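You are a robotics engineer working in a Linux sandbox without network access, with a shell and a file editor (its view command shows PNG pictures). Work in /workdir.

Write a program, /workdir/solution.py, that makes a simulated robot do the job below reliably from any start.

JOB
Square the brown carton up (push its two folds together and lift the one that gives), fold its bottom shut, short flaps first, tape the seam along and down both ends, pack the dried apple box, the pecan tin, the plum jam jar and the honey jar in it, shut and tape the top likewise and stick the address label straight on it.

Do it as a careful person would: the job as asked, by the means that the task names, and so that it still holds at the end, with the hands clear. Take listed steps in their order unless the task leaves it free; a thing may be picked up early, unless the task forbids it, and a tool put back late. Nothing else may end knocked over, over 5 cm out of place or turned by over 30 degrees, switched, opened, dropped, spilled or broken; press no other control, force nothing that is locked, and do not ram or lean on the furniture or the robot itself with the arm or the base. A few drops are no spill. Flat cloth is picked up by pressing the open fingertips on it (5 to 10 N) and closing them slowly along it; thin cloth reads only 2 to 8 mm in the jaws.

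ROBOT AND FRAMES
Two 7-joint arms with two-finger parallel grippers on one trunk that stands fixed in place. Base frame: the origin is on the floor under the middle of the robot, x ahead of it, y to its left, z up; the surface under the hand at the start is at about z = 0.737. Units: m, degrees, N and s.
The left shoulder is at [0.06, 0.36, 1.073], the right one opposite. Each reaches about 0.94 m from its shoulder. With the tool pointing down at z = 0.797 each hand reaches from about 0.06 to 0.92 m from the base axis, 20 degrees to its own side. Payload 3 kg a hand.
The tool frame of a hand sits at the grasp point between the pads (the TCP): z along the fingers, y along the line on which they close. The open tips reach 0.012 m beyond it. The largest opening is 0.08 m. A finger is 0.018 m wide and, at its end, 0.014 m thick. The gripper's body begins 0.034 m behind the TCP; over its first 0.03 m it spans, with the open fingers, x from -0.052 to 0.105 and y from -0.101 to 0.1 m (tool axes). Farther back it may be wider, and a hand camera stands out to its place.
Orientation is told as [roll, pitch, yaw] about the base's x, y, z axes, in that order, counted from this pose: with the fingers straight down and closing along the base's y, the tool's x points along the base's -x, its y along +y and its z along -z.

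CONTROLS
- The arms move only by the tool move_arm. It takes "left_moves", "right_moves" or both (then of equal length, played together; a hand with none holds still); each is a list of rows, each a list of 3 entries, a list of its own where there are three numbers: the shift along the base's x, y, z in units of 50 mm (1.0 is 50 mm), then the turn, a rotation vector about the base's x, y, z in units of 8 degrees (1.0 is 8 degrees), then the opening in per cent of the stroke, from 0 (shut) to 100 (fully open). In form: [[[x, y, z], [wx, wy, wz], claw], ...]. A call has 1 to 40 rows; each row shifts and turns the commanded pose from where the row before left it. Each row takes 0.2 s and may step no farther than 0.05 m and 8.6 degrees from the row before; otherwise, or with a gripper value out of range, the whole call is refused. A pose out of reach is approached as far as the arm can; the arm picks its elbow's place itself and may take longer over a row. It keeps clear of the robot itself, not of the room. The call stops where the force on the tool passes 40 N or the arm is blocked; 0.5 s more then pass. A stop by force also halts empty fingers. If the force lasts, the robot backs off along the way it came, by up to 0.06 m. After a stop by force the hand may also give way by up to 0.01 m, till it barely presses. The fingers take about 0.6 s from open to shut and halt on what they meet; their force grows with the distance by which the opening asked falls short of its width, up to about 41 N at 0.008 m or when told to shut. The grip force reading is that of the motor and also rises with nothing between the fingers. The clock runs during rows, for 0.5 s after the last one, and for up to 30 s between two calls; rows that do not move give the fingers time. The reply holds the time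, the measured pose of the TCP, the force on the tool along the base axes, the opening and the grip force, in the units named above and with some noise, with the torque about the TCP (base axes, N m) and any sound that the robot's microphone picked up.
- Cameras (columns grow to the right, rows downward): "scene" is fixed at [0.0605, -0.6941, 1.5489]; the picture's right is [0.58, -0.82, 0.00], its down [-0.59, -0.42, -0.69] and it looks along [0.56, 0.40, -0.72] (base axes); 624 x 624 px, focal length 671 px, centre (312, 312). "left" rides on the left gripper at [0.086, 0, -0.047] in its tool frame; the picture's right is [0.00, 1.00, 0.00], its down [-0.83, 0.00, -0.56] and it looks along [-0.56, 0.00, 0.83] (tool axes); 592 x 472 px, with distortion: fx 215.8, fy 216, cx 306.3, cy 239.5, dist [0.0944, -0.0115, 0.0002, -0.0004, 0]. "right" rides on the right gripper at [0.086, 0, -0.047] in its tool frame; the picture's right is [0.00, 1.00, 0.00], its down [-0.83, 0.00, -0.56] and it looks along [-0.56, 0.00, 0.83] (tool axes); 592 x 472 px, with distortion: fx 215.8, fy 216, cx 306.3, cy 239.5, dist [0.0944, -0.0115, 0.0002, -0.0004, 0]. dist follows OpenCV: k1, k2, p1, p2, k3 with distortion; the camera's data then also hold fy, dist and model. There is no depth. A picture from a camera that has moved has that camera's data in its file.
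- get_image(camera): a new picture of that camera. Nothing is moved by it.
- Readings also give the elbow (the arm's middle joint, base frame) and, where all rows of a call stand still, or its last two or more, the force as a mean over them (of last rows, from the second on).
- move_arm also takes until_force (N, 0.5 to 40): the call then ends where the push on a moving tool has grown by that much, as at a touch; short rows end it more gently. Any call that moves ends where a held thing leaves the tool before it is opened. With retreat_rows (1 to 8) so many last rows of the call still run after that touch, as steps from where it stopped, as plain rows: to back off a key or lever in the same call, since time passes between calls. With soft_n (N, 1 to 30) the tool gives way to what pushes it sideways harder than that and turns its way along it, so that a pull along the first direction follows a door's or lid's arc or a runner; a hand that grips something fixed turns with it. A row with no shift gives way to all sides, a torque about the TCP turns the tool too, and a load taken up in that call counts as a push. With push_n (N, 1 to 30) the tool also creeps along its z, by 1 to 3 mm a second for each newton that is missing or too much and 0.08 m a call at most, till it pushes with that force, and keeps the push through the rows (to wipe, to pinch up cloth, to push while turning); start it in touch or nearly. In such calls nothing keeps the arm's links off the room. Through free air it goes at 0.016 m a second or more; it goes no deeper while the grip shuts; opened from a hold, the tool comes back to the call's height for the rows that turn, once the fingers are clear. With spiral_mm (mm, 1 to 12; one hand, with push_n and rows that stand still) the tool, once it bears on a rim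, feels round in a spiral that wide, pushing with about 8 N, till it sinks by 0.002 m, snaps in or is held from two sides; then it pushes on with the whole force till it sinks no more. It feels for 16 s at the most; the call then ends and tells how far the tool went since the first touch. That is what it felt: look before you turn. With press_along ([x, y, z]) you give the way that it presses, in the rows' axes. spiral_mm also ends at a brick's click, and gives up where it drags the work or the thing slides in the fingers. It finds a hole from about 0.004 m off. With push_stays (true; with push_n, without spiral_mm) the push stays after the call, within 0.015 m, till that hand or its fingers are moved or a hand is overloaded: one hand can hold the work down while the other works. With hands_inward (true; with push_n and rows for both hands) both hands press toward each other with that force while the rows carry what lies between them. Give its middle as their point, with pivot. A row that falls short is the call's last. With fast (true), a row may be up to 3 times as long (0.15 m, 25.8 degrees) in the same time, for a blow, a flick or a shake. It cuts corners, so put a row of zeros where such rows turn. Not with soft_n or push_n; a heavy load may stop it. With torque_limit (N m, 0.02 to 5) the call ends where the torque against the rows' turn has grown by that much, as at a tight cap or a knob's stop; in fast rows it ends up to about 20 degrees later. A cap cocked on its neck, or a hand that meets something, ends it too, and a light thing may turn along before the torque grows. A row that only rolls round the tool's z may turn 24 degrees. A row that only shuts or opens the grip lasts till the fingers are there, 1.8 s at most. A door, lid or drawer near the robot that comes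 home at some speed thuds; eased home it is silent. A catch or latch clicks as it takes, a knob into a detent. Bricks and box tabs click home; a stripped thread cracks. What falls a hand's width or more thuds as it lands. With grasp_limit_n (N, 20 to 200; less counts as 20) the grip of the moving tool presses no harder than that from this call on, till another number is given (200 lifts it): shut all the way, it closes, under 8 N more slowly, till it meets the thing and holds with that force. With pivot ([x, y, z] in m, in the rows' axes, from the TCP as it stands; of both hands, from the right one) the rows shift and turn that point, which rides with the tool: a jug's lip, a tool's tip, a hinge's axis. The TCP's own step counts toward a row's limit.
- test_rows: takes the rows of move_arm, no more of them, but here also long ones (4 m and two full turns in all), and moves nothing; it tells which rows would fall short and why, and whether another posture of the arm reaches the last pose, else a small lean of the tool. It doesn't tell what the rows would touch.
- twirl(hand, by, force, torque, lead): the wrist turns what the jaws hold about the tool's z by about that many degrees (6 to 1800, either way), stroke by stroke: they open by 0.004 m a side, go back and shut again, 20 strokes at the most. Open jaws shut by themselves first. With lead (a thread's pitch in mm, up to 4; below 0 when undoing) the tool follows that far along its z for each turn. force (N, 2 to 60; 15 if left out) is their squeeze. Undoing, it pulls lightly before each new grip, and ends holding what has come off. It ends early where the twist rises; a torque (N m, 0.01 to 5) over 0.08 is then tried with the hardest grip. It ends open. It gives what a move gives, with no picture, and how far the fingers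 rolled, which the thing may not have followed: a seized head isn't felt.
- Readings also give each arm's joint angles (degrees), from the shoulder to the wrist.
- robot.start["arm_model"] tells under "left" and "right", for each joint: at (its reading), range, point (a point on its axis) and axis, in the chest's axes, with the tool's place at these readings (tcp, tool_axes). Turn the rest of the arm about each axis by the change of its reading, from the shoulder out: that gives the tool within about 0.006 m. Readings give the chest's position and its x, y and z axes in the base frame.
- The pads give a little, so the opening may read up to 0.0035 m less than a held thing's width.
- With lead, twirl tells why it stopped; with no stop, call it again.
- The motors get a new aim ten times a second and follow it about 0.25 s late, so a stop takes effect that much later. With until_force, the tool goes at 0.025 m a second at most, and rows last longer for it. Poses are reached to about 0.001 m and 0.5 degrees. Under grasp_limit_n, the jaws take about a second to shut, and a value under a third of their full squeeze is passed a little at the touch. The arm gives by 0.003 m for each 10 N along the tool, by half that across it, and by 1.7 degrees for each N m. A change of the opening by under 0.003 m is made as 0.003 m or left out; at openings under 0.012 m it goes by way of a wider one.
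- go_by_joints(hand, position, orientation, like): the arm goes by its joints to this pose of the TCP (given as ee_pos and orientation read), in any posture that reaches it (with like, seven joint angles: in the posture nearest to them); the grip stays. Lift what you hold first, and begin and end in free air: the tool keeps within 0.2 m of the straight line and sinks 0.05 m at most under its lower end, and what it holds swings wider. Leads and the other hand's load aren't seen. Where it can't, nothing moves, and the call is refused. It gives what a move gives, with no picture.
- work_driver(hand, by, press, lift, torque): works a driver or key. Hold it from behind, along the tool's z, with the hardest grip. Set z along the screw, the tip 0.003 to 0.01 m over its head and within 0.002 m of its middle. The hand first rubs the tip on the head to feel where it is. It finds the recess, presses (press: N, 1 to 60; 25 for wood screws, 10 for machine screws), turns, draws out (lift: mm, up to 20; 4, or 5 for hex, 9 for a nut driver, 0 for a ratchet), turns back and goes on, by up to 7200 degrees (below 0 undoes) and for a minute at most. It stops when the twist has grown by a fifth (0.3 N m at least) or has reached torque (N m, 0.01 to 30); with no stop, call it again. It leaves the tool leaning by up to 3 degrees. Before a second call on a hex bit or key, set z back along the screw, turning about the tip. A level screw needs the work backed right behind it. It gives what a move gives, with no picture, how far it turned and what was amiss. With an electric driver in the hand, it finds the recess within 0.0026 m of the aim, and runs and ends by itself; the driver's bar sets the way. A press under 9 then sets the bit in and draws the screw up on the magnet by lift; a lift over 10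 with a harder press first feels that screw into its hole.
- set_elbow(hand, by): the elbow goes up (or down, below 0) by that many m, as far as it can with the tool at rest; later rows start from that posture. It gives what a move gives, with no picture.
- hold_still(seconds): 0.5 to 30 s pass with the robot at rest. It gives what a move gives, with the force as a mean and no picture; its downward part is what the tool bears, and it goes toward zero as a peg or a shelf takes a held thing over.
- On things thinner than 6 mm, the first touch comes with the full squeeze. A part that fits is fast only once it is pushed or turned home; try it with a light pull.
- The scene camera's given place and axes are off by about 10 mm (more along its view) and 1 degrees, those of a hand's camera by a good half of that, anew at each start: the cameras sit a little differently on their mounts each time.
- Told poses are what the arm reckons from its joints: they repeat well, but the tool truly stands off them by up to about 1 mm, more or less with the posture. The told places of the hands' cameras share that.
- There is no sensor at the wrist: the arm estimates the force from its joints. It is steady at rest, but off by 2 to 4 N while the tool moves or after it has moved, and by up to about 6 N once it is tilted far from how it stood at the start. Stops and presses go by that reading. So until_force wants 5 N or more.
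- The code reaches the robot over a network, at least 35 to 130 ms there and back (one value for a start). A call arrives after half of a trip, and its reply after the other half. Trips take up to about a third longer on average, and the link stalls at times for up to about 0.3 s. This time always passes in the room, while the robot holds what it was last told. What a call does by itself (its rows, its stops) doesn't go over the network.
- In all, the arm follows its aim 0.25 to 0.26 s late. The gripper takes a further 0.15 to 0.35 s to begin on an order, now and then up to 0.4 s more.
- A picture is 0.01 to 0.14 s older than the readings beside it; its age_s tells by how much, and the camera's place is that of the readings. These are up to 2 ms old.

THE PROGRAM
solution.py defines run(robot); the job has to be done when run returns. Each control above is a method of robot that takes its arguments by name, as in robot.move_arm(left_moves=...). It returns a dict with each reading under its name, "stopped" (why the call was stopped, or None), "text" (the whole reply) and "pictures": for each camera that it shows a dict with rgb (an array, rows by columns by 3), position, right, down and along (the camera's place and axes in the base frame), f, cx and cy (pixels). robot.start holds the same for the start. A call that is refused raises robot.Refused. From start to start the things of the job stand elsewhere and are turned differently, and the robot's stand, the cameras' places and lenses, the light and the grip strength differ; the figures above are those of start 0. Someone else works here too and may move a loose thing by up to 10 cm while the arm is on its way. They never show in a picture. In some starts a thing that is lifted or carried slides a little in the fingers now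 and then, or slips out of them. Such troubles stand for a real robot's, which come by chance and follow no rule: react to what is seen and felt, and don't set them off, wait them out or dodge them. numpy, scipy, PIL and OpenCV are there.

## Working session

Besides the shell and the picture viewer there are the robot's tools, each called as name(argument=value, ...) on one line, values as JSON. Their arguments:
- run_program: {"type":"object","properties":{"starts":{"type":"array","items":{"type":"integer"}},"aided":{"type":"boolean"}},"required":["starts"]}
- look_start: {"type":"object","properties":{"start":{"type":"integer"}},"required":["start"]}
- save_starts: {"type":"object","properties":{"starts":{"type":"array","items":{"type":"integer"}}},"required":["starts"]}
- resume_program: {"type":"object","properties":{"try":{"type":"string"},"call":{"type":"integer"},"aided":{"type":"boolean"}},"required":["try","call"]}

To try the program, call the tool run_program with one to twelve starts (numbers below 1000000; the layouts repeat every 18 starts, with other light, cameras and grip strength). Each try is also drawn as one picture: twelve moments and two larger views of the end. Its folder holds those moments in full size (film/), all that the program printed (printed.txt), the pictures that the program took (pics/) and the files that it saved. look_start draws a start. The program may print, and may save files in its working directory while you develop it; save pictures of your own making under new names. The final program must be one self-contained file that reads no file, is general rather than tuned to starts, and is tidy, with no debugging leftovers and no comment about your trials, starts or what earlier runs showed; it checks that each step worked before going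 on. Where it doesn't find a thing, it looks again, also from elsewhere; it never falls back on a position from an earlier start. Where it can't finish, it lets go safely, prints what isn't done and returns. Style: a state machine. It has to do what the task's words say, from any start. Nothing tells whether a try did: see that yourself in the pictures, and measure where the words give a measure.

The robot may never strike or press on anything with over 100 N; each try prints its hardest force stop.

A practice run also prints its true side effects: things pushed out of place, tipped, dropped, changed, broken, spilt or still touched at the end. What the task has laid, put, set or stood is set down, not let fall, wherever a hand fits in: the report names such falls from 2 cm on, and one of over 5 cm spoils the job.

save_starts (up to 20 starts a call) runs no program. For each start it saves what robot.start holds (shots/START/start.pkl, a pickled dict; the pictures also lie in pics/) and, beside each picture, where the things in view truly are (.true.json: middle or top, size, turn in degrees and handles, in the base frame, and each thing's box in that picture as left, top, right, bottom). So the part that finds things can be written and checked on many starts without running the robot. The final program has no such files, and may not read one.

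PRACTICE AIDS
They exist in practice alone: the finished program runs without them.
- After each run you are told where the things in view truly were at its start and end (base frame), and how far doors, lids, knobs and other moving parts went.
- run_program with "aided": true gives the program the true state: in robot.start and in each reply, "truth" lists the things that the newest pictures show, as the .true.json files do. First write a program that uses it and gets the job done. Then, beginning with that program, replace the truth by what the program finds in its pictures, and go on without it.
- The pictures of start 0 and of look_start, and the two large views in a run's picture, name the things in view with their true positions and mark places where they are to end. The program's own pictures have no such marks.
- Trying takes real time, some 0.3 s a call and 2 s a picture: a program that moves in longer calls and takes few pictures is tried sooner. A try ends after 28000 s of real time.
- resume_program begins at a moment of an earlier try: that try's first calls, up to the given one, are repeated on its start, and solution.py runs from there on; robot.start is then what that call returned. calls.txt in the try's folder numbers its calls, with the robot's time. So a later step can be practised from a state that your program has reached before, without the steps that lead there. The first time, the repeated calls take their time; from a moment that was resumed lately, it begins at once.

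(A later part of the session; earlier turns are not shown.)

```bash
cd /workdir && sed -n 520,622p src/i_job.py; cat src/g_arms.py src/h_worker.py
```

```text
    def fold_top_short(self):
        for end, angles in ((-1, (-52, 0, 0, 0)), (1, (-52, 0, 0, 70))):
            self.see_carton(upright, [angles], (8, 4, 5, 5))
            self.park("left")
            self.approach(right=raised(short_push(end, -10, 0.085, 45), 0.06), claw=40)
            self.go(right=[short_push(end, -10, 0.085, 45)], step=0.03)
            for stage in ((10, 0.085, 45), (30, 0.085, 45), (45, 0.085, 45), (60, 0.07, 30), (75, 0.06, 10),
                          (90, 0.05), (110, 0.04), (128, 0.04)):
                self.go(right=[short_push(end, *stage)], step=0.012)
            self.arms.wait(6)
            self.go(right=[short_push(end, *stage) for stage in ((100, 0.04), (80, 0.04), (50, 0.06), (20, 0.14))],
                    step=0.02)
        return "fold_top_long"

    def fold_top_long(self):
        """The right hand holds the short flaps down until the left flap lies over them, then folds its own."""
        def push(hand, *stages):
            self.go(**{hand: [long_push(hand, TOP_HINGE, *stage) for stage in stages]}, step=0.012)

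        self.see_carton(upright, [(-52, 0, 70, 70)], (8, 4, 5, 5))
        self.approach(left=long_push("left", TOP_HINGE, -25, 0.08, 88), claw=100)
        self.approach(right=short_hold(0.11), claw=100)
        self.go(right=[short_hold(0.04)])
        self.go(right=[short_hold(-0.004)], step=0.01)
        for angle, radius in ((0, 0.078), (15, 0.078), (30, 0.076), (42, 0.07)):
            push("left", (angle, radius, 88))
        place, axes = short_hold(0)
        self.go(right=[(place + vec(0, -0.01, 0.03), axes), (place + vec(0, -0.15, 0.13), axes)])
        push("left", (60, 0.062, 75), (80, 0.055, 60), (90, 0.052))
        self.arms.press("left", 20)
        self.approach(right=raised(long_push("right", TOP_HINGE, -75, 0.105, 75), 0.06))
        push("right", (-75, 0.105, 75), (-65, 0.075, 75))
        for pair in ((-45, -30), (-15, 0), (15, 30), (45, 60), (75, 90)):
            push("right", *((a, min(0.072, 0.09 - a * 0.00045), min(75, 110 - a * 0.6)) for a in pair))
        self.set_long_flaps(TOP_HINGE, 0.05)
        self.note_carton(upright(53, 53, 80, 80), self.carton.pose)
        return "tape_top"

    def tape_top(self):
        self.tape(TOP_HINGE + BOARD / 2, lambda right, left: upright(right, left, 85, 85))
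        return "label"

    # ---- the label

    def label(self):
        feeder = self.room.things[LABEL]
        hand, camera = max(itertools.product(HANDS, (Y, -Y)), key=lambda way: min(
            self.fits(way[0], feeder(label_pinch(-0.04, 0.01, way[1]))[0], 50, LABEL),
            ease(way[0], *feeder(label_pinch(0, 0.03, way[1]))[0]),
            ease(way[0], *self.carton(label_lay(-0.02, 0.1, 50, way[1]))[0]), 0.03))
        self.park(*(other for other in HANDS if other != hand))
        views = [self.look(feeder.at(-0.02, 0, FEEDER_HEIGHT), 0.24, **{hand: (feeder.yaw + yaw, 30)})[0]
                 for yaw in (35, -35)]
        feeder = self.locate(LABEL, views)

        def pinch(*stages, **options):
            self.arms.move({hand: feeder(*(label_pinch(*stage, camera) for stage in stages))}, **options)

        self.travel({hand: feeder(label_pinch(-0.04, 0.08, camera))[0]}, claw=50)
        pinch((-0.03, 0.01))
        pinch((0, 0.01), step=0.01)
        pinch((0.003, 0.017), claw=0, step=0.001, grasp_limit_n=20)
        self.arms.wait(0.5)
        pinch((0, 0.04), (-0.03, 0.07), step=0.01)
        pinch((-0.08, 0.16), step=0.02)
        self.arms.move({hand: blend(hand, self.arms.pose(hand), self.carton(label_lay(-0.014, 0.13, 55, camera))[0])}, 0.03)
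        self.go(**{hand: [label_lay(0.061 - np.sqrt(0.109 ** 2 - height ** 2), height, lean, camera)
                          for height, lean in ((0.09, 53), (0.07, 50), (0.05, 46), (0.035, 44))]}, step=0.01)
        place, axes = label_lay(-0.046, 0.026, 42, camera)
        self.go(**{hand: [(place, axes)]}, step=0.004)
        up = axes[:, 1] * np.sign(axes[2, 1])
        self.go(**{hand: [(place + up * 0.006, axes)]}, claw=15, step=0.002, grasp_limit_n=200)
        self.go(**{hand: [(place + up * 0.02, axes)]}, claw=50, step=0.005)
        self.go(**{hand: [(place + up * 0.02 - X * 0.035, axes)]}, step=0.004)
        self.go(**{hand: [(place + up * 0.02 + vec(-0.055, 0, 0.05), axes)]}, step=0.01)
        self.park("left")
        self.see_laid_label()
        return "press_label"

    def see_laid_label(self):
        middle = self.carton.at(0, 0.04, TOP_HINGE + BOARD / 2)
        views = self.look(middle, 0.24, right=(self.carton.yaw, 15))
        found = LAID_LABEL.find(views, middle[2], grid(span(middle[0], 0.08, 0.01), span(middle[1], 0.08, 0.01), [0]))
        log('   label', self.carton.local(found.origin) * 1000, '%.1f trust %.2f' % (found.yaw - self.carton.yaw, found.trust), true_pose(LABEL) is not None and (found.pose - true_pose(LABEL)) * (1000, 1000, 1))  #DEV
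        if found.trust < SURE:
            raise Trouble("the label is not on the carton")
        return found

    def press_label(self):
        label = self.see_laid_label()
        for along in (0, 0.023, 0.046, -0.023, -0.046):
            pose, = label((vec(along, 0, TIP + 0.003), DOWN))
            self.travel({"right": raised(pose, 0.022)}, claw=35)
            self.arms.move({"right": [pose]}, 0.012)
            self.arms.press("right", 10)
            self.lift("right", 0.03)
        self.see_laid_label()
        return "done"


def run(robot):
    Job(robot).run()

# --------------------------------------------------------------------------- the arms

HOME = {"left": (vec(0.37, 0.5, 1.1), DOWN), "right": (vec(0.39, -0.64, 1.1), DOWN)}
ELBOW_UP = [0, -4, 0, 128, 0, 55, 0]
MOST_ROWS = 40


class Arms:
    """Cuts paths of poses into rows, sends them and keeps the newest readings."""

    def __init__(self, robot):
        self.robot, self.reading = robot, dict(robot.start)
        self.cameras = {hand: Camera() for hand in HANDS}
        self.claw = dict.fromkeys(HANDS, 100)
        self.aim = {hand: self.pose(hand) for hand in HANDS}
        self.heard = ""

    def pose(self, hand):
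        turn = Rotation.from_euler("xyz", self.reading[hand + "_orientation"], degrees=True)
        return vec(*self.reading[hand + "_ee_pos"]), turn.as_matrix() @ DOWN

    def force(self, hand):
        return vec(*self.reading[hand + "_force"])

    def moment(self, hand):
        return vec(*self.reading[hand + "_moment"])

    def opening(self, hand):
        return self.reading[hand + "_grip_width"]

    def call(self, control, **arguments):
        try:
            reply = getattr(self.robot, control)(**arguments)
        except self.robot.Refused as refusal:
            raise Trouble(f"{control} was refused: {refusal}") from refusal
        self.reading.update(reply)
        self.heard += " ".join(line for line in reply["text"].splitlines() if "heard" in line)
        return reply

    def move(self, paths, step=0.04, claw=None, touching=False, **options):
        """Take each hand through its poses; returns whether a touch that was asked for ended the move.

        With touching, the path goes on from the last aim, so that a press is kept as it is.
        """
        here = {hand: self.aim[hand] if touching else self.pose(hand) for hand in paths}
        rows = {hand: [] for hand in paths}
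        if claw is not None:
            self.claw.update(dict.fromkeys(paths, claw))
        for k in range(max(map(len, paths.values()))):
            there = {hand: path[min(k, len(path) - 1)] for hand, path in paths.items()}
            change = {h: (there[h][0] - here[h][0], rotvec(there[h][1] @ here[h][1].T)) for h in paths}
            count = 1 + int(max(max(norm(shift) / step, norm(turn) / 8.2) for shift, turn in change.values()))
            for hand, (shift, turn) in change.items():
                row = [(shift / count / 0.05).tolist(), (turn / count / 8).tolist(), float(self.claw[hand])]
                rows[hand] += [row] * count
            here = there
        self.aim.update(here)
        allowed = 0.03
        for first in range(0, max(map(len, rows.values())), MOST_ROWS):
            part = {hand + "_moves": rows[hand][first:first + MOST_ROWS] for hand in paths}
            stopped = self.call("move_arm", **part, **options)["stopped"]
            if "out of reach" in self.reading["text"]:
                allowed = 0.01
            if stopped:
                self.aim.update({hand: self.pose(hand) for hand in paths})
                if "until_force" in options and "left the tool" not in stopped:
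                    return True
                raise Trouble(stopped)
        for hand in paths:
            if norm(self.pose(hand)[0] - here[hand][0]) > allowed:
                raise FellShort(f"the {hand} hand did not get where it was sent")
        return False

    def grip(self, hand, claw, **options):
        self.move({hand: [self.aim[hand]] * 2}, claw=claw, touching=True, **options)

    def press(self, hand, force):
        """Press down where the hand stands and keep that up; returns how far it sank."""
        start = self.pose(hand)[0][2]
        for _ in range(3):
            with contextlib.suppress(Trouble):
                self.move({hand: [self.pose(hand)] * 7}, push_n=force, push_stays=True, press_along=[0, 0, -1])
                if self.force(hand)[2] > 0.6 * force - 2:
                    return start - self.pose(hand)[0][2]
            if start - self.pose(hand)[0][2] > 0.02:
                break
        raise Trouble(f"the {hand} hand found nothing to press on")

    def wait(self, seconds):
        self.call("hold_still", seconds=seconds)

    def raise_elbow(self, hand):
        """Bring an arm that stands at home back to its usual posture."""
        joints = self.reading[hand + "_joint angles"]
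        if max(abs(joints[2]), abs(joints[4])) > 20:
            self.call("go_by_joints", hand=hand, position=HOME[hand][0].tolist(), orientation=[0, 0, 0], like=ELBOW_UP)

    def view(self, hand):
        picture = self.call("get_image", camera=hand)["pictures"][hand]
        return View(self.cameras[hand], picture, self.pose(hand), self.opening(hand))


# --------------------------------------------------------------------------- looking and handling

USUAL_TABLE = 0.74
SURE = 0.62
OPEN, SHUT = (0, 0, 0, 0), (90, 90, 90, 90)
GRIP_FORCE = {APPLES: 20, PECANS: 30}
JAR_LEAN = {JAM: 15, HONEY: 5}


def bottom_up(right, left, short, shear=90):
    return resting(carton(shear, OPEN, (right, short, left, short)))


def upright(right, left, far, near):
    return resting(carton(90, SHUT, (right, far, left, near)))


class Worker:
    """The skills that the steps of the job share."""

    def __init__(self, robot):
        self.arms = Arms(robot)
        self.room = Room(USUAL_TABLE, None)
        self.held = {}
        self.reserved = np.zeros((0, 3))

    @property
    def carton(self):
        return self.room.things[CARTON]

    # ---- moving

    def body(self, hand, pose):
        """Points of the hand and of what it holds."""
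        points = [hand_points(pose, self.arms.claw[hand])]
        if hand in self.held:
            _, found, grasp = self.held[hand]
            points.append(in_tool(solid_points(found.shape.solid), grasp) @ pose[1].T + pose[0])
        return np.vstack(points)

    def route(self, hand, goal):
        """A way to the goal that rises as far as it must to pass over everything."""
        for height in np.arange(0, 0.46, 0.03):
            ends = [within_reach(hand, pose, self.room.table + height) for pose in (self.arms.pose(hand), goal)]
            path = blend(hand, *ends)
            points = np.vstack([self.body(hand, pose) for pose in path])
            if min(self.room.clearance(points, self.room.things), points[:, 2].min() - self.room.table) > 0.02:
                break
        return path + [goal]

    def travel(self, goals, claw=None):
        """Take the hands to their goals together, or else one after the other."""
        if claw is not None:
            self.arms.claw.update({hand: claw for hand in goals if hand not in self.held})
        step = 0.03 if any(hand in self.held for hand in goals) else 0.04
        try:
            self.arms.move({hand: self.route(hand, goal) for hand, goal in goals.items()}, step)
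        except FellShort:
            for hand, goal in goals.items():
                self.arms.move({hand: self.route(hand, goal)}, step)

    def park(self, *hands):
        away = [hand for hand in hands if norm(self.arms.pose(hand)[0] - HOME[hand][0]) > 0.02]
        if away:
            self.travel({hand: HOME[hand] for hand in away})
        for hand in away:
            self.arms.raise_elbow(hand)

    def approach(self, claw=None, **goals):
        """Travel to poses that are given in the carton's frame."""
        self.travel({hand: self.carton(goal)[0] for hand, goal in goals.items()}, claw)

    def go(self, left=(), right=(), **options):
        """Move through poses that are given in the carton's frame."""
        paths = {hand: self.carton(*poses) for hand, poses in zip(HANDS, (left, right)) if poses}
        return self.arms.move(paths, **options)

    def both(self, pose_of, stages, **options):
        self.go(*([pose_of(hand, *stage) for stage in stages] for hand in HANDS), **options)

    def lift(self, hand, height, **options):
        self.arms.move({hand: [raised(self.arms.pose(hand), height)]}, **options)

    # ---- looking

    def look(self, target, away, **angles):
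        """Pictures of the target, by each named hand from its (yaw, tilt)."""
        self.travel({hand: viewpoint(hand, target, away, *angle) for hand, angle in angles.items()}, claw=100)
        return [self.arms.view(hand) for hand in angles]

    def overview(self):
        sights = zip(HANDS, (0.08, -0.42))
        self.travel({hand: viewpoint(hand, vec(0.64, y, self.room.table), 0.48, 0, 18) for hand, y in sights}, claw=100)
        return [self.arms.view(hand) for hand in HANDS]

    def match(self, name, views, near=None, within=0.12):
        """The best match of the thing in the views, anywhere on the table or near a place."""
        places = self.room.places(0.01)
        if near is not None:
            places = places[np.linalg.norm((places - near)[:, :2], axis=1) < within]
        for other in self.room.others(name, *GOODS):
            for part in self.room.things[other].blocks:
                places = places[distance(places + Z * (self.room.table + 0.02), part) > -0.01]
        return max((shape.find(views, self.room.table, places) for shape in SHAPES[name]), key=lambda m: m.trust)

    def locate(self, name, views=()):
        """Find the thing in the views, or else by looking over the table from other places."""
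        sights = [("left", 0.6, 0.08, -35), ("right", 0.62, -0.5, 10), ("right", 0.68, -0.2, 70),
                  ("left", 0.72, 0.05, -80), ("right", 0.5, -0.25, -60), ("left", 0.5, 0.2, 30)]
        if name not in (*GOODS, LABEL):
            sights.sort(key=lambda sight: sight[0] == "left")
        while True:
            found = self.match(name, views) if views else None
            if found and found.trust > SURE:
                self.room.things[name] = found
                return found
            if not sights:
                raise Trouble(f"the {name} is nowhere to be seen")
            hand, x, y, yaw = sights.pop(0)
            self.park(*(other for other in HANDS if other != hand))
            views = self.look(vec(x, y, self.room.table), 0.42, **{hand: (yaw, 18)})

    def confirm(self, name, hand):
        """Look at the thing from where the hand is; returns whether it is still where it was taken to be."""
        before, views = self.room.things[name], [self.arms.view(hand)]
        found = self.match(name, views, before.origin)
        self.room.things[name] = found if found.trust > SURE else self.locate(name)
        return found.trust > SURE and norm(found.origin - before.origin) < 0.012

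    def see_carton(self, model, guesses, slack, views=None):
        """Fit the carton's pose and the angles of a model; returns the angles."""
        table, expected = self.room.table, self.carton.pose

        def fitted(pose, angles):
            return fit(views, lambda x: placed(model(*x[3:]), x, table), [*pose, *angles], [0.01, 0.01, 4, *slack],
                       "card", "table white", (16, 8, 4, 3))

        for yaw, tilt in ((55, 33), (80, 38), (35, 45)):
            middle = self.carton.at(0, 0, corners_of(model(*guesses[0]))[:, 2].max() / 2)
            views = views or self.look(middle, 0.42, **{hand: (-SIDE[hand] * yaw, tilt) for hand in HANDS
                                                        if hand not in self.held})
            fits = [fitted(expected, guesses[0])]
            if fits[0][1] < 0.6:
                poses = grid(span(expected[0], 0.15, 0.015), span(expected[1], 0.15, 0.015), span(expected[2], 42, 7))
                for angles in guesses:
                    probes = [(solid_points(model(*angles))[::5] * 0.95, "card", 1)]
                    fits.append(fitted(search(views, probes, poses, table)[0], angles))
            best, edges = max(fits, key=lambda f: f[1])
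            if edges > 0.45:
                self.note_carton(model(*best[3:]), best, edges)
                return best[3:]
            views = None
        raise Trouble("the carton does not look as it should")

    def note_carton(self, solid, pose, trust=1.0):
        low, high = corners_of(solid).min(0), corners_of(solid).max(0)
        shape = Shape(solid, [], [], "card", bounds=[slab(low, *np.diag(high - low))])
        self.room.things[CARTON] = Found(shape, pose, self.room.table, trust)

    # ---- picking and placing

    def fits(self, hand, pose, claw, name):
        """The room to spare for the hand in this pose, at the named thing."""
        spare = min(ease(hand, *pose), ease(hand, *backed(pose, 0.07)))
        if spare < 0:
            return spare
        points = hand_points(pose, claw)
        return min(spare, points[:len(PALM), 2].min() - self.room.table, self.room.clearance(points, self.room.others(name)))

    def grasps(self, name, found, hand, packing=False, room=0.003):
        """The grasps, in the thing's frame, that this hand has room for; the best come first."""
        top = found.shape.size[2]
        if name in JAR_LEAN:
            ways = itertools.product([top - 0.011], range(0, 360, 15), [JAR_LEAN[name]] if packing else (0, 15, -15, -35), [0])
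        else:
            slants = [(0, 0.006)] if packing else [*itertools.product((0, 12, -12), (0, 0.02, -0.02)), (-28, 0.018)]
            ways = [(height, turn, *slant) for height in {top - 0.008, top - 0.004} for turn in (0, 180) for slant in slants]
        rated = []
        for height, turn, lean, offset in ways:
            grasp = box_grasp(height, turn, lean, offset)
            pose, = found(grasp)
            spare = self.fits(hand, pose, 88, name)
            fuss = abs(lean) + 300 * (abs(offset) + height) + abs(wrist_angle(hand, *pose)) / 20
            if spare > room:
                rated.append((fuss / 5000 - min(spare, 0.015), grasp))
        return [grasp for _, grasp in sorted(rated, key=lambda r: r[0])]

    def take(self, name, hand, choose, claw=88):
        """Pick the thing up with the grasp that choose gives for it, looking again just before."""
        for _ in range(5):
            found = self.room.things[name]
            self.travel({hand: backed(found(choose(found))[0], 0.08)}, claw=100)
            if not self.confirm(name, hand):
                continue
            found = self.room.things[name]
            grasp = choose(found)
            pose, = found(grasp)
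            self.travel({hand: backed(pose, 0.06)}, claw)
            if not self.arms.move({hand: [pose]}, 0.01, until_force=12):
                self.arms.grip(hand, 0, grasp_limit_n=GRIP_FORCE.get(name, 200))
                if abs(self.arms.opening(hand) - (0.022 if name == GUN else found.shape.size[1])) < 0.005:
                    self.held[hand] = name, self.room.things.pop(name), grasp
                    self.arms.move({hand: [backed(pose, 0.03)]}, 0.01)
                    return grasp
                self.arms.grip(hand, claw, grasp_limit_n=200)
            self.arms.move({hand: [backed(pose, 0.08)]}, 0.02)
        raise Trouble(f"the fingers do not get round the {name}")

    def release(self, hand, claw=88):
        self.arms.grip(hand, claw, grasp_limit_n=200)
        return self.held.pop(hand)

    def put(self, hand, pose):
        """Set what the hand holds down on the table at pose (x, y, yaw)."""
        name, found, grasp = self.held[hand]
        there = Found(found.shape, pose, self.room.table, found.trust)
        goal, = there(grasp)
        self.travel({hand: backed(goal, 0.03)})
        self.arms.move({hand: [goal]}, 0.005, until_force=14)
        self.release(hand, 60 if name == GUN else 88)
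        self.room.things[name] = there
        self.arms.move({hand: [backed(goal, 0.07)]})

    def free_place(self, name, found, hand, grasp, for_packing):
        """Where the thing could be set down out of the way, if asked so that the right hand can pack it."""
        room, corners = self.room, solid_points(found.shape.bounds)
        places = room.places(0.02, 0.06)
        places = places[reach(hand, places + Z * (room.table + 0.1), DOWN) > -0.05]
        poses = (places[:, None] + grid([0], [0], found.yaw + vec(0, 45, -45, 90, -90))).reshape(-1, 3)
        points = np.array([placed([corners], pose, room.table)[0] for pose in poses])
        gaps = room.clearance(points, room.others(name))
        left, right = (np.linalg.norm((poses - SHOULDER[h])[:, :2], axis=1) > 0.76 for h in HANDS)
        cost = np.linalg.norm((poses - found.pose) * (1, 1, 0.0004), axis=1) + 0.6 * left + 0.3 * right
        for gap, kept in ((0.04, 0.025), (0.02, 0.025), (0.012, 0.012)):
            for pose in poses[np.argsort(cost)][gaps[np.argsort(cost)] > gap]:
                there = Found(found.shape, pose, room.table, found.trust)
                if (distance(self.reserved, there.blocks[0]).min(initial=1) > kept
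                        and self.fits(hand, there(grasp)[0], 88, name) > kept / 3
                        and (not for_packing or self.grasps(name, there, "right", packing=True, room=0.01))):
                    return pose
        return None

    def shift_good(self, name, for_packing=False):
        """Move one of the goods to a free place; returns whether a hand could."""
        for hand in HANDS:
            def choose(found, hand=hand):
                for grasp in self.grasps(name, found, hand)[:3]:
                    if self.free_place(name, found, hand, grasp, for_packing) is not None:
                        return grasp
                raise Trouble(f"there is no room to move the {name}")

            try:
                choose(self.room.things[name])
            except Trouble:
                continue
            self.park(*(other for other in HANDS if other != hand))
            grasp = self.take(name, hand, choose)
            self.put(hand, self.free_place(name, self.held[hand][1], hand, grasp, for_packing))
            return True
        return name not in JAR_LEAN and self.pull_out(name)

    def pull_out(self, name):
        """Slide a box by its top to where the fingers can get round it; returns whether a hand could."""
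        found, room = self.room.things[name], self.room
        holds = [(hand, box_grasp(found.shape.size[2] + TIP + 0.002, turn, lean, offset)) for hand in HANDS
                 for turn in (90, 270, 60, 120, 240, 300) for lean in (0, 12, -12) for offset in (0, 0.01, -0.01)]
        hand, hold = max(holds, key=lambda way: min(0.012, self.fits(way[0], found(way[1])[0], 30, name)))
        for far, way in itertools.product((0.05, 0.08, 0.11, 0.14), range(0, 360, 15)):
            path = [Found(found.shape, pose, room.table, 1) for pose in
                    np.linspace(found.pose, found.pose + far * heading(way), 5)[1:]]
            if (distance(path[-1].origin, room.top) < -0.06
                    and all(room.clearance(solid_points(f.blocks), room.others(name)) > 0
                            and self.fits(hand, f(hold)[0], 30, name) > 0.002 for f in path)
                    and self.grasps(name, path[-1], hand, room=0.008)):
                self.park(*(other for other in HANDS if other != hand))
                self.slide(hand, found, hold, path[-1].pose, 8, 30)
                room.things[name] = path[-1]
                return True
        return False

    def slide(self, hand, found, grasp, goal, force, claw):
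        """Press the pads on the thing and slide it over the table to goal (x, y, yaw)."""
        self.travel({hand: raised(found(grasp)[0], 0.04)}, claw)
        self.arms.move({hand: found(grasp)}, 0.015)
        self.arms.press(hand, force)
        way = [Frame(pose, self.room.table)(grasp)[0] for pose in np.linspace(found.pose, goal, 9)[1:]]
        self.arms.aim[hand] = found(grasp)[0]
        self.arms.move({hand: way}, 0.008, touching=True, push_n=force, press_along=[0, 0, -1])
        self.lift(hand, 0.06)
```

```bash
cd /workdir && cat src/d_things.py src/f_plan.py src/z_dev.py
```

```text
# --------------------------------------------------------------------------- the things

class Shape:
    """One way that a thing can rest: its solid, the blocks that bound it and the colours on and round it."""

    def __init__(self, solid, probes, turns, inner, outer="table", bounds=None):
        self.solid, self.probes, self.turns = solid, probes, turns
        self.inner, self.outer, self.bounds = inner, outer, bounds or solid
        self.size = np.ptp(corners_of(solid), axis=0)

    def find(self, views, table, places):
        """The best match among the places (x, y, 0) on a table of that height."""
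        first = scores(views, self.probes[:2], places, table)
        poses = (places[np.argsort(-first)[:500], None] + grid([0], [0], self.turns)).reshape(-1, 3)
        score, matches = scores(views, self.probes, poses, table), []
        while len(matches) < 4 and score.max() >= (0.45 if matches else 0):
            guess = poses[score.argmax()]
            pose, edges = fit(views, lambda p: placed(self.solid, p, table), guess, (0.01, 0.01, 8),
                              self.inner, self.outer)
            colours = scores(views, self.probes, pose[None], table)[0]
            matches.append(Found(self, pose, table, 0.6 * colours + 0.4 * edges))
            score[np.linalg.norm((poses - guess)[:, :2], axis=1) < 0.05] = 0
        return max(matches, key=lambda match: match.trust)


class Frame:
    """A level frame on the table."""

    def __init__(self, pose, table):
        self.pose, self.yaw = vec(*pose[:3]), pose[2]
        self.origin, self.axes = vec(pose[0], pose[1], table), rot(Z, pose[2])

    def at(self, x, y, z):
        return self.origin + self.axes @ vec(x, y, z)

    def moved(self, along):
        return Frame([*self.at(along, 0, 0)[:2], self.yaw], self.origin[2])

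    def __call__(self, *poses):
        """These tool poses, given in this frame, in the base frame."""
        return [(self.origin + self.axes @ place, self.axes @ axes) for place, axes in poses]

    def local(self, points):
        return (points - self.origin) @ self.axes


class Found(Frame):
    """Where a thing was seen, and how far the pictures bear that out (0 to 1)."""

    def __init__(self, shape, pose, table, trust):
        super().__init__(pose, table)
        self.shape, self.trust = shape, trust
        self.blocks = placed(shape.bounds, pose, table)


def box_shape(length, width, height, colour):
    probes = [(frame(length - 0.012, width - 0.008, height - 0.004), colour, 0.4),
              (grid(span(0, 0.04, 0.01), (-0.01, 0.01), [height / 2]), colour + " white", 0.3),
              (frame(length + 0.04, width + 0.04, height / 2), "not " + colour, 0.3)]
    bounds = [block(length + 0.005, width + 0.005, height)]
    return Shape([block(length, width, height)], probes, range(0, 180, 10), "not table card", bounds=bounds)


def jar_shape(lid):
    probes = [(np.vstack([circle(0.008, JAR_HEIGHT), circle(0.016, JAR_HEIGHT)]), lid, 0.5),
              (circle(0.02, JAR_HEIGHT / 2), "not table", 0.2),
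              (circle(0.042, JAR_HEIGHT), "not white " + lid, 0.3)]
    bounds = [drum(JAR_RADIUS + 0.004, JAR_HEIGHT)]
    return Shape([drum(JAR_RADIUS, JAR_HEIGHT)], probes, [0], "not table", bounds=bounds)


def gun_shape():
    """The origin is the middle of the roll; x points to the nose."""
    handle = block(0.127, 0.021, 0.027, -0.1255, -0.027, 0.016)
    probes = [(circle(0.02, 0.057), "red", 0.3), (circle(0.047, 0.056), "orange", 0.3),
              (grid(span(-0.13, 0.05, 0.01), [-0.027], [0.04]), "red", 0.4)]
    bounds = [drum(0.058, 0.058), handle, block(0.08, 0.06, 0.058, 0.08, -0.045)]
    return Shape([drum(0.054, 0.049, z=0.006), handle], probes, range(0, 360, 4), "orange red", bounds=bounds)


def label_shape():
    """The label on its feeder; x points from its free end into the feeder."""
    probes = [(frame(0.104, 0.068, FEEDER_HEIGHT), "white", 0.5),
              (frame(0.14, 0.1, FEEDER_HEIGHT), "table dark card", 0.5)]
    return Shape([block(0.115, 0.077, 0.001, z=FEEDER_HEIGHT)], probes, range(-72, 73, 6), "white", "table dark card",
                 [block(0.142, 0.12, FEEDER_HEIGHT + 0.003, 0.014)])


def laid_label_shape():
    probes = [(frame(0.104, 0.068, 0), "white", 0.5), (frame(0.14, 0.1, 0), "not white", 0.5)]
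    return Shape([block(0.115, 0.077, 0.001)], probes, range(-90, 90, 6), "white", "not white")


def leaflet_shape():
    """The origin is the middle of its lower edge; x points to where it leans."""
    up = vec(sin(28), 0, cos(28))
    across = span(0, 0.2, 0.025)
    probes = [(grid([0], (-0.02, 0, 0.02), [0]) + up * 0.015, "white", 0.05),
              (grid([-0.015], (-0.02, 0, 0.02), [0]), "table card", 0.05),
              (np.vstack([grid([0], across, [0]) + up * rise for rise in (0.015, 0.04)]), "white", 0.4),
              (grid([-0.015], across, [0]), "table card", 0.3),
              (grid([0.01], (-0.25, -0.235, 0.235, 0.25), [0]), "not white", 0.2)]
    board, with_stand = (slab(-Y * 0.211, Y * 0.422, up * 0.3, np.cross(Y, up) * depth) for depth in (0.003, 0.17))
    return Shape([board], probes, range(-45, 46, 3), "white", bounds=[with_stand])


JAR_RADIUS, JAR_HEIGHT, FEEDER_HEIGHT = 0.0255, 0.057, 0.075
APPLES, PECANS, JAM, HONEY = GOODS = ("dried apple box", "pecan tin", "plum jam jar", "honey jar")
CARTON, GUN, LABEL, LEAFLET = "carton", "tape gun", "address label", "leaflet"
SHAPES = {
    APPLES: [box_shape(0.105, 0.052, 0.034, "green")],
    PECANS: [box_shape(0.09, 0.054, 0.03, "blue")],
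    JAM: [jar_shape("pink")],
    HONEY: [jar_shape("cream")],
    GUN: [gun_shape()],
    LABEL: [label_shape()],
    LEAFLET: [leaflet_shape()],
}
LAID_LABEL = laid_label_shape()


def table_outline(views, table, inside):
    """The corners of the table top that holds the point inside."""
    xs, ys = span(0.75, 0.6, 0.01), span(-0.15, 1.0, 0.01)
    cells = grid(xs, ys, [table])
    votes = np.zeros(len(cells))
    for view in views:
        say = 2.0 * view.mask("table") - view.mask("not table white card")
        votes += view.lookup(say, view.project(cells))
    top = (votes > 0) | (np.linalg.norm(cells[:, :2] - inside[:2], axis=1) < 0.12)
    top = cv2.morphologyEx(top.reshape(len(xs), -1).astype(np.uint8), cv2.MORPH_OPEN, np.ones((3, 3)))
    _, parts = cv2.connectedComponents(cv2.dilate(top, np.ones((7, 7))))
    main = (top > 0) & (parts == np.bincount(parts[top > 0]).argmax())
    points = cells[main.ravel()]
    fits = [(np.percentile((points @ rot(Z, yaw))[:, :2], (0.5, 99.5), axis=0), yaw) for yaw in range(-45, 45)]
    (low, high), yaw = min(fits, key=lambda f: np.prod(f[0][1] - f[0][0]))
    return placed([block(*(high - low), 1.0, *(high + low) / 2, -0.5)], (0, 0, yaw), table)[0]


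# --------------------------------------------------------------------------- room and reach

SHOULDER = {hand: vec(0.06, 0.36 * SIDE[hand], 1.073) for hand in HANDS}
PALM = np.vstack([
    grid((-0.03, 0, 0.03), span(0, 0.1, 0.025), (-0.036, -0.07, -0.1)),
    grid((-0.052, 0.055, 0.08, 0.105), (-0.024, 0, 0.024), (-0.035, -0.07)),
    grid((-0.088, -0.06), (-0.03, 0, 0.03), (-0.11, -0.135, -0.16)),
    *(circle(0.046, z) for z in (-0.11, -0.15)),
    *(circle(0.06, z) for z in (-0.18, -0.22, -0.26)),
])


def hand_points(pose, claw=100):
    """Points on the hand and the wrist."""
    half = 0.0004 * claw
    fingers = [grid((-HALF_FINGER, HALF_FINGER), (-half - thick, -half, half, half + thick), [z])
               for z, thick in ((TIP, 0.014), (-0.012, 0.018), (-0.03, 0.026))]
    return np.vstack([PALM, *fingers]) @ pose[1].T + pose[0]


def solid_points(solid):
    """Points along the edges of a solid."""
    points = []
    for part in solid:
        for ends in (np.roll(part, 1, 1), part[::-1]):
            for a, b in zip(part.reshape(-1, 3), ends.reshape(-1, 3)):
                points.append(np.linspace(a, b, 1 + int(norm(b - a) / 0.025), endpoint=False))
    return np.vstack(points)


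def in_tool(points, grasp):
    return (points - grasp[0]) @ grasp[1]


def distance(points, part):
    """How far the points lie outside a block or a drum, at least; below 0 inside it."""
    edges = np.array([part[0, 1], part[0, -1], part[1, 0]]) - part[0, 0]
    size, offsets = np.linalg.norm(edges, axis=1), points - part.mean((0, 1))
    a, b, c = np.moveaxis(np.abs(offsets @ (edges.T / size)) - size / 2, -1, 0)
    if len(part[0]) > 4:
        a = b = np.linalg.norm(np.cross(offsets, unit(edges[2])), axis=-1) - norm(part[0, 0] - part[0].mean(0))
    return np.maximum(np.maximum(a, b), c)


def twist(axes):
    """How far the tool is turned about its fingers, apart from its lean."""
    turn = axes @ DOWN
    return np.degrees(np.arctan2(turn[..., 1, 0] - turn[..., 0, 1], turn[..., 0, 0] + turn[..., 1, 1]))


def wrist_angle(hand, place, axes):
    """About what the last joint reads in this pose."""
    arm = place - SHOULDER[hand]
    ahead = np.degrees(np.arctan2(arm[..., 1], arm[..., 0]))
    aside = axes[..., 1, 2] * cos(ahead) - axes[..., 0, 2] * sin(ahead)
    return wrap(SIDE[hand] * (twist(axes) - ahead + 85 * aside) + 45) - 45


def reach(hand, place, axes):
    """By how much the arm could stretch farther."""
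    arm = place - 0.207 * axes[..., 2] - SHOULDER[hand]
    along = (arm * axes[..., 2]).sum(-1)
    return 0.71 - np.hypot(along, np.sqrt((arm ** 2).sum(-1) - along ** 2) - 0.088)


def ease(hand, place, axes):
    """How far the arm is from being stretched out, folded up or at the end of its last joint."""
    unfolded = np.linalg.norm(place - 0.207 * axes[..., 2] - SHOULDER[hand], axis=-1) - 0.252
    turn_left = 164 - np.abs(wrist_angle(hand, place, axes) + 45)
    return np.minimum(np.minimum(reach(hand, place, axes), unfolded), 0.002 * turn_left)


def blend(hand, start, goal):
    """Poses on the way from start to goal, with the wrist turning the way that it can go."""
    turn = SIDE[hand] * (wrist_angle(hand, *goal) - wrist_angle(hand, *start))
    turn += wrap(twist(goal[1]) - twist(start[1]) - turn)
    ends = [np.r_[place, rotvec(axes @ DOWN @ rot(Z, -twist(axes))), twist(start[1]) + extra]
            for (place, axes), extra in ((start, 0), (goal, turn))]
    count = 2 + int(max(norm(goal[0] - start[0]) / 0.038, norm((ends[1] - ends[0])[3:]) / 7))
    return [(v[:3], matrix(v[3:6]) @ rot(Z, v[6]) @ DOWN) for v in np.linspace(*ends, count)]


def within_reach(hand, pose, height):
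    """The pose lifted to at least that height and drawn in as far as the arm needs."""
    place, axes = pose
    if place[2] >= height:
        return pose
    place = vec(place[0], place[1], height)
    while reach(hand, place, axes) < 0.012:
        place = place + 0.005 * unit((SHOULDER[hand] - place) * (1, 1, 0))
    return place, axes


def viewpoint(hand, target, away, yaw, tilt):
    """A pose from which the hand's camera looks at target, as near to that yaw and tilt as it can."""
    ahead = bearing(target - SHOULDER[hand])
    for share in np.linspace(0, 1, 11):
        level, slant = heading(yaw + share * wrap(ahead - yaw)), tilt + share * max(0, 55 - tilt)
        along, down = leaning(level, slant), leaning(level, slant + 90)
        axes = np.array([np.cross(down, along), down, along]).T @ CAMERA_AXES.T
        place = target - along * away - axes @ CAMERA_AT
        if ease(hand, place, axes) > 0.02:
            break
    return place, axes


class Sweep:
    """The room that a stage of the work needs round the carton, and the poses that it must reach."""

    def __init__(self, poses, points, feet):
        self.poses, self.feet = poses, feet
        points = np.vstack([points] + [hand_points(pose) for hand in poses for pose in poses[hand]])
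        points = points[np.argsort(points[:, 2])]
        _, lowest = np.unique(np.round(points[:, :2] / 0.015), axis=0, return_index=True)
        self.points = points[lowest][points[lowest, 2] < 0.3]


def squaring_sweep():
    squared = Frame((SQUARED_AT, 0, 0), 0)
    poses = {"left": [fold_stop(3, 0), fold_stop(10, 0.06), fold_stop(16, SQUARE_SHIFT), fold_stop(25, 0.05, 85, 0.02)],
             "right": [fold_lift(2, -0.015, 15), fold_lift(50, 0, 35, 0.06), fold_lift(135, 0, 35, SQUARE_SHIFT)]}
    for hand in HANDS:
        poses[hand] += squared(stand_clamp(hand, 0, 0, 0.012), stand_clamp(hand, 90, 0, 0.03),
                               short_pair(hand, -10, 0.12), short_pair(hand, 90, 0.05))
    tubes = [placed(lying_carton(shear), (SQUARED_AT + WIDTH / 2 * cos(shear), 0, 0), 0) for shear in (60, 135)]
    points = solid_points(lying_carton(2) + tubes[0] + tubes[1] + [drum(0.153, 0, SQUARED_AT)])
    feet = np.vstack([grid((-0.205, 0.12), (-0.05, 0.05), [0]), corners_of([block(0.25, 0.18, 0, SQUARED_AT)])])
    return Sweep(poses, points, feet)


def closing_sweep():
    poses = {hand: [] for hand in HANDS}
    points = [solid_points(resting(carton(90, (90,) * 4, (-85, 0, 0, 0))) + [block(0.31, 0.18, 0.1, z=0.05)])]
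    for hinge in (BOTTOM_HINGE, TOP_HINGE):
        poses["left"] += [seam_hold(hinge, 0.06), edge_hold(hinge, 0)]
        for stage in ((0.15, hinge - 0.05, 105), (0.15, hinge + 0.06, 100), (-0.136, hinge - 0.045, 33),
                      (-0.143, hinge, 35), (-0.155, hinge - 0.04, 45)):
            place, axes = gun_pose(*stage)
            poses["right"].append((place, axes))
            points.append(in_tool(solid_points(SHAPES[GUN][0].solid), GUN_GRASP) @ axes.T + place)
    for hand in HANDS:
        poses[hand] += [flip_clamp(hand, turned, 0, 0.012) for turned in (0, 180)]
        poses[hand] += [flip_clamp(hand, turned, 0.05) for turned in (45, 90, 135)]
        poses[hand] += [long_push(hand, BOTTOM_HINGE, 95, 0.04)]
    poses["left"] += [flap_brace(0, 0.04), long_push("left", TOP_HINGE, -25, 0.08, 88)]
    poses["right"] += [long_push("right", TOP_HINGE, -75, 0.1, 75), box_slot(1, 0.02, 0.24), box_slot(-1, 0.03, 0.03),
                       short_push(-1, -10, 0.085, 45), short_push(1, -10, 0.085, 45)]
    return Sweep(poses, np.vstack(points), corners_of([block(0.25, 0.18, 0)]))


class Room:
    """The table and what stands on it."""

    def __init__(self, table, top):
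        self.table, self.top, self.things = table, top, {}

    def places(self, step, border=0.0):
        """Places (x, y, 0) all over the part of the table that the arms may get to."""
        places = grid(span(0.62, 0.38, step), span(-0.2, 0.75, step), [0])
        return places[distance(places + Z * self.table, self.top) < -border]

    def clearance(self, points, names):
        """The least distance of a set of points (or of each of many) from the named things."""
        gaps = [distance(points, part).min(-1) for name in names for part in self.things[name].blocks]
        return np.min(gaps + [np.ones(points.shape[:-2])], axis=0)

    def others(self, *names):
        return [name for name in self.things if name not in names]

    def margins(self, sweep, spots):
        """For each spot: the room and reach to spare for the sweep, and how many goods are in its way."""
        origins, turns = spots * (1, 1, 0) + Z * self.table, np.array([rot(Z, yaw) for yaw in spots[:, 2]])
        spare = -distance(origins[:, None] + sweep.feet @ turns.swapaxes(1, 2), self.top).max(1)
        for hand, poses in sweep.poses.items():
            for place, axes in poses:
                spare = np.minimum(spare, ease(hand, origins + turns @ place, turns @ axes))
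        in_way = np.zeros(len(spots))
        for batch in np.array_split(np.flatnonzero(spare > min(0, spare.max()) - 0.02), 20):
            points = origins[batch, None] + sweep.points @ turns[batch].swapaxes(1, 2)
            spare[batch] = np.minimum(spare[batch], self.clearance(points, (GUN, LABEL, LEAFLET)))
            in_way[batch] = sum(self.clearance(points, [name]) < 0.01 for name in GOODS if name in self.things)
        return spare, in_way



# ======================================================================= DEV ONLY
import pickle, base64, time, traceback, sys, zlib
np.set_printoptions(precision=1, suppress=True, linewidth=200)
TR = {}; FRESH = {}; NC = [0]; SHOTS = []
def log(*a):
    with open('log.txt', 'a') as f: print(*a, file=f)
def _f(v, k=1, d=0): return ','.join('%.*f' % (d, x * k) for x in v)
def _angles():
    return ' '.join(''.join(w[0] for w in n.split()[2:]) + '%d' % t['now'] for n, t in sorted(FRESH.items()) if 'now' in t and 'carton' in n and abs(t['now']) >= 2 and abs(t['now'] - 90) > 1 and 'back wall' not in n and 'right wall' not in n)
def _carton():
    t = FRESH.get('brown carton')
    return 'c%s y%.0f t%d' % (_f(t['centre'], 1000), t['yaw'], t['tilt']) if t else ''
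def _take(r):
    tr = r.get('truth') or []
    if isinstance(tr, dict): tr = tr['things']
    FRESH.clear(); FRESH.update({t['name']: t for t in tr}); TR.update(FRESH)
def _where():
    f = sys._getframe(2); out = []
    while f:
        if isinstance(f.f_locals.get('self'), Worker) and f.f_code.co_name not in ('go', 'both', 'run', 'wrapped', 'push_long_flaps', 'roll', 'push', 'pinch'): out.append(f.f_code.co_name)
        f = f.f_back
    return out[0] if out and out[0] != 'travel' else '>' + (out[1] if len(out) > 1 else '')
_call = Arms.call
def call(self, control, **k):
    NC[0] += 1
    try: r = _call(self, control, **k)
    except Trouble as e: log('#%d REFUSED' % NC[0], str(e)[:200]); raise
    _take(r)
    if control == 'get_image':
        h = k['camera']; p = dict(r['pictures'][h]); p['rgb'] = cv2.imencode('.png', np.asarray(p['rgb']))[1]
        with open('shots.pkl', 'ab') as f: pickle.dump(dict(n=NC[0], hand=h, pic=p, pose=self.pose(h), w=self.opening(h), T=dict(FRESH), tag=_where(), state=STATE[0]), f)
        log('#%d pic' % NC[0], h); return r
    hs = [h for h in HANDS if h + '_moves' in k or k.get('hand') == h or control == 'hold_still']
    s = ' | '.join('%s %s F%s w%.0f' % (h[0].upper(), _f(r[h + '_ee_pos'], 1000), _f(r[h + '_force']), r[h + '_grip_width'] * 1000) + (' M%s' % _f(r[h + '_moment'], 1, 1) if norm(r[h + '_moment']) > .45 else '') + (' e%.0f' % (1000 * norm(self.aim[h][0] - self.pose(h)[0])) if control == 'move_arm' and len(k[h + '_moves']) < 40 and norm(self.aim[h][0] - self.pose(h)[0]) > .003 else '') for h in hs)
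    extra = ' '.join(l for l in r['text'].split('\n') if not l.startswith(('left_', 'right_', 'chest', 't:')) and 'joints allow' not in l and ' so far' not in l)
    log('#%d' % NC[0], _where(), s, _angles(), _carton(), ('!! ' + extra[:230]) if extra.strip() else '')
    if 'reach' in extra: log('    joints', *[_f(r[h + '_joint angles']) for h in hs])
    return r
Arms.call = call
def true_pose(name):
    t = FRESH.get({GUN: 'red tape gun'}.get(name, name)) or TR.get({GUN: 'red tape gun'}.get(name, name))
    if not t: return None
    p = vec(*t['centre'][:2], t['yaw'] + (90 if name in (LABEL, LEAFLET) else 0))
    p[:2] += (rot(Z, p[2]) @ {GUN: vec(.036, .0095, 0), LEAFLET: vec(-.091, 0, 0)}.get(name, 0 * X))[:2]
    return p
def held_truth(place, axes):
    t = FRESH.get('red tape gun')
    return t and (GUN_GRASP[1] @ ((vec(*t['centre']) - place) @ axes) + GUN_GRASP[0]) * 1000 - (-36, -9.5, 29)
_match = Worker.match
def match(self, name, *a, **k):
    m = _match(self, name, *a, **k); p = true_pose(name)
    log('   see', name, _f(m.pose, 1, 3), 'trust %.2f' % m.trust, 'shape%d' % SHAPES[name].index(m.shape), '' if p is None else 'err %s %.1f' % (_f(m.pose[:2] - p[:2], 1000), 0 if 'jar' in name else wrap(m.yaw - p[2], 180)))
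    return m
Worker.match = match
_see = Worker.see_carton
def see_carton(self, *a, **k):
    r = _see(self, *a, **k); c = self.carton; s = ''
    for a, b in (('brown carton left wall', 'brown carton right wall'), ('brown carton', 'brown carton back wall')):
        if a in FRESH and b in FRESH: s = 'err %s' % _f(c.pose[:2] - (vec(*FRESH[a]['centre']) + FRESH[b]['centre'])[:2] / 2, 1000)
    if 'brown carton' in FRESH: s += ' yaw %.1f' % wrap(c.yaw - FRESH['brown carton']['yaw'], 180)
    log('   see carton', _f(c.pose, 1, 3), r, 'trust %.2f' % c.trust, s, '|', _angles()); return r
Worker.see_carton = see_carton
STATE = ['']
def dump(job):
    d = {k: v for k, v in job.__dict__.items() if k not in ('arms', 'room', 'squaring', 'closing', 'held', 'reserved')}
    d['cams'] = {h: c.__dict__ for h, c in job.arms.cameras.items()}; d['claw'] = job.arms.claw
    d['room'] = job.room.table, job.room.top, {n: (f.pose, f.shape.solid if n == CARTON else SHAPES[n].index(f.shape)) for n, f in job.room.things.items()}
    return base64.b64encode(zlib.compress(pickle.dumps(d))).decode()
def load(job, text):
    d = pickle.loads(zlib.decompress(base64.b64decode(text)))
    for h, c in d.pop('cams').items(): job.arms.cameras[h].__dict__.update(c)
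    job.arms.claw = d.pop('claw'); z, top, things = d.pop('room'); job.room = Room(z, top)
    for n, (p, s) in things.items():
        if n == CARTON: job.note_carton(s, p)
        else: job.room.things[n] = Found(SHAPES[n][s], p, z, 1)
    d.pop('visits'); job.__dict__.update(d)
def _wrap(name):
    inner = getattr(Job, name)
    def wrapped(self):
        STATE[0] = name
        log('== %s @%d t%.0f real%.0f' % (name, NC[0], self.arms.reading['t'], time.time() - T0))
        with open('states.txt', 'a') as f: print(NC[0], name, dump(self), file=f)
        if name == STOP: raise SystemExit
        try: return inner(self)
        except Trouble as e:
            log('TROUBLE', name, e); NT[0] += 1
            if NT[0] > MAXT: raise SystemExit
            raise
    setattr(Job, name, wrapped)
for _n in Job.STEPS: _wrap(_n)
_feel = Job.feel_table
def feel(self):
    z = self.room.table; _feel(self); t = TR.get('red tape gun') or TR.get('pecan tin')
    if t: log('   table seen %.1f felt %.1f' % tuple(1000 * (v - t['foot_top_z'][0]) for v in (z, self.room.table)))
Job.feel_table = feel
T0 = time.time(); NT = [0]; STOP = None; RESUME = None; MAXT = 2
def run(robot):
    _take(robot.start); job = Job(robot)
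    try:
        if RESUME: NC[0] = RESUME[0]; load(job, RESUME[2]); job.run(RESUME[1])
        else: job.run()
    except SystemExit: pass
    except Exception: log('CRASH', traceback.format_exc())
    log('END', STATE[0], 't%.0f real%.0f' % (job.arms.reading['t'], time.time() - T0))
```

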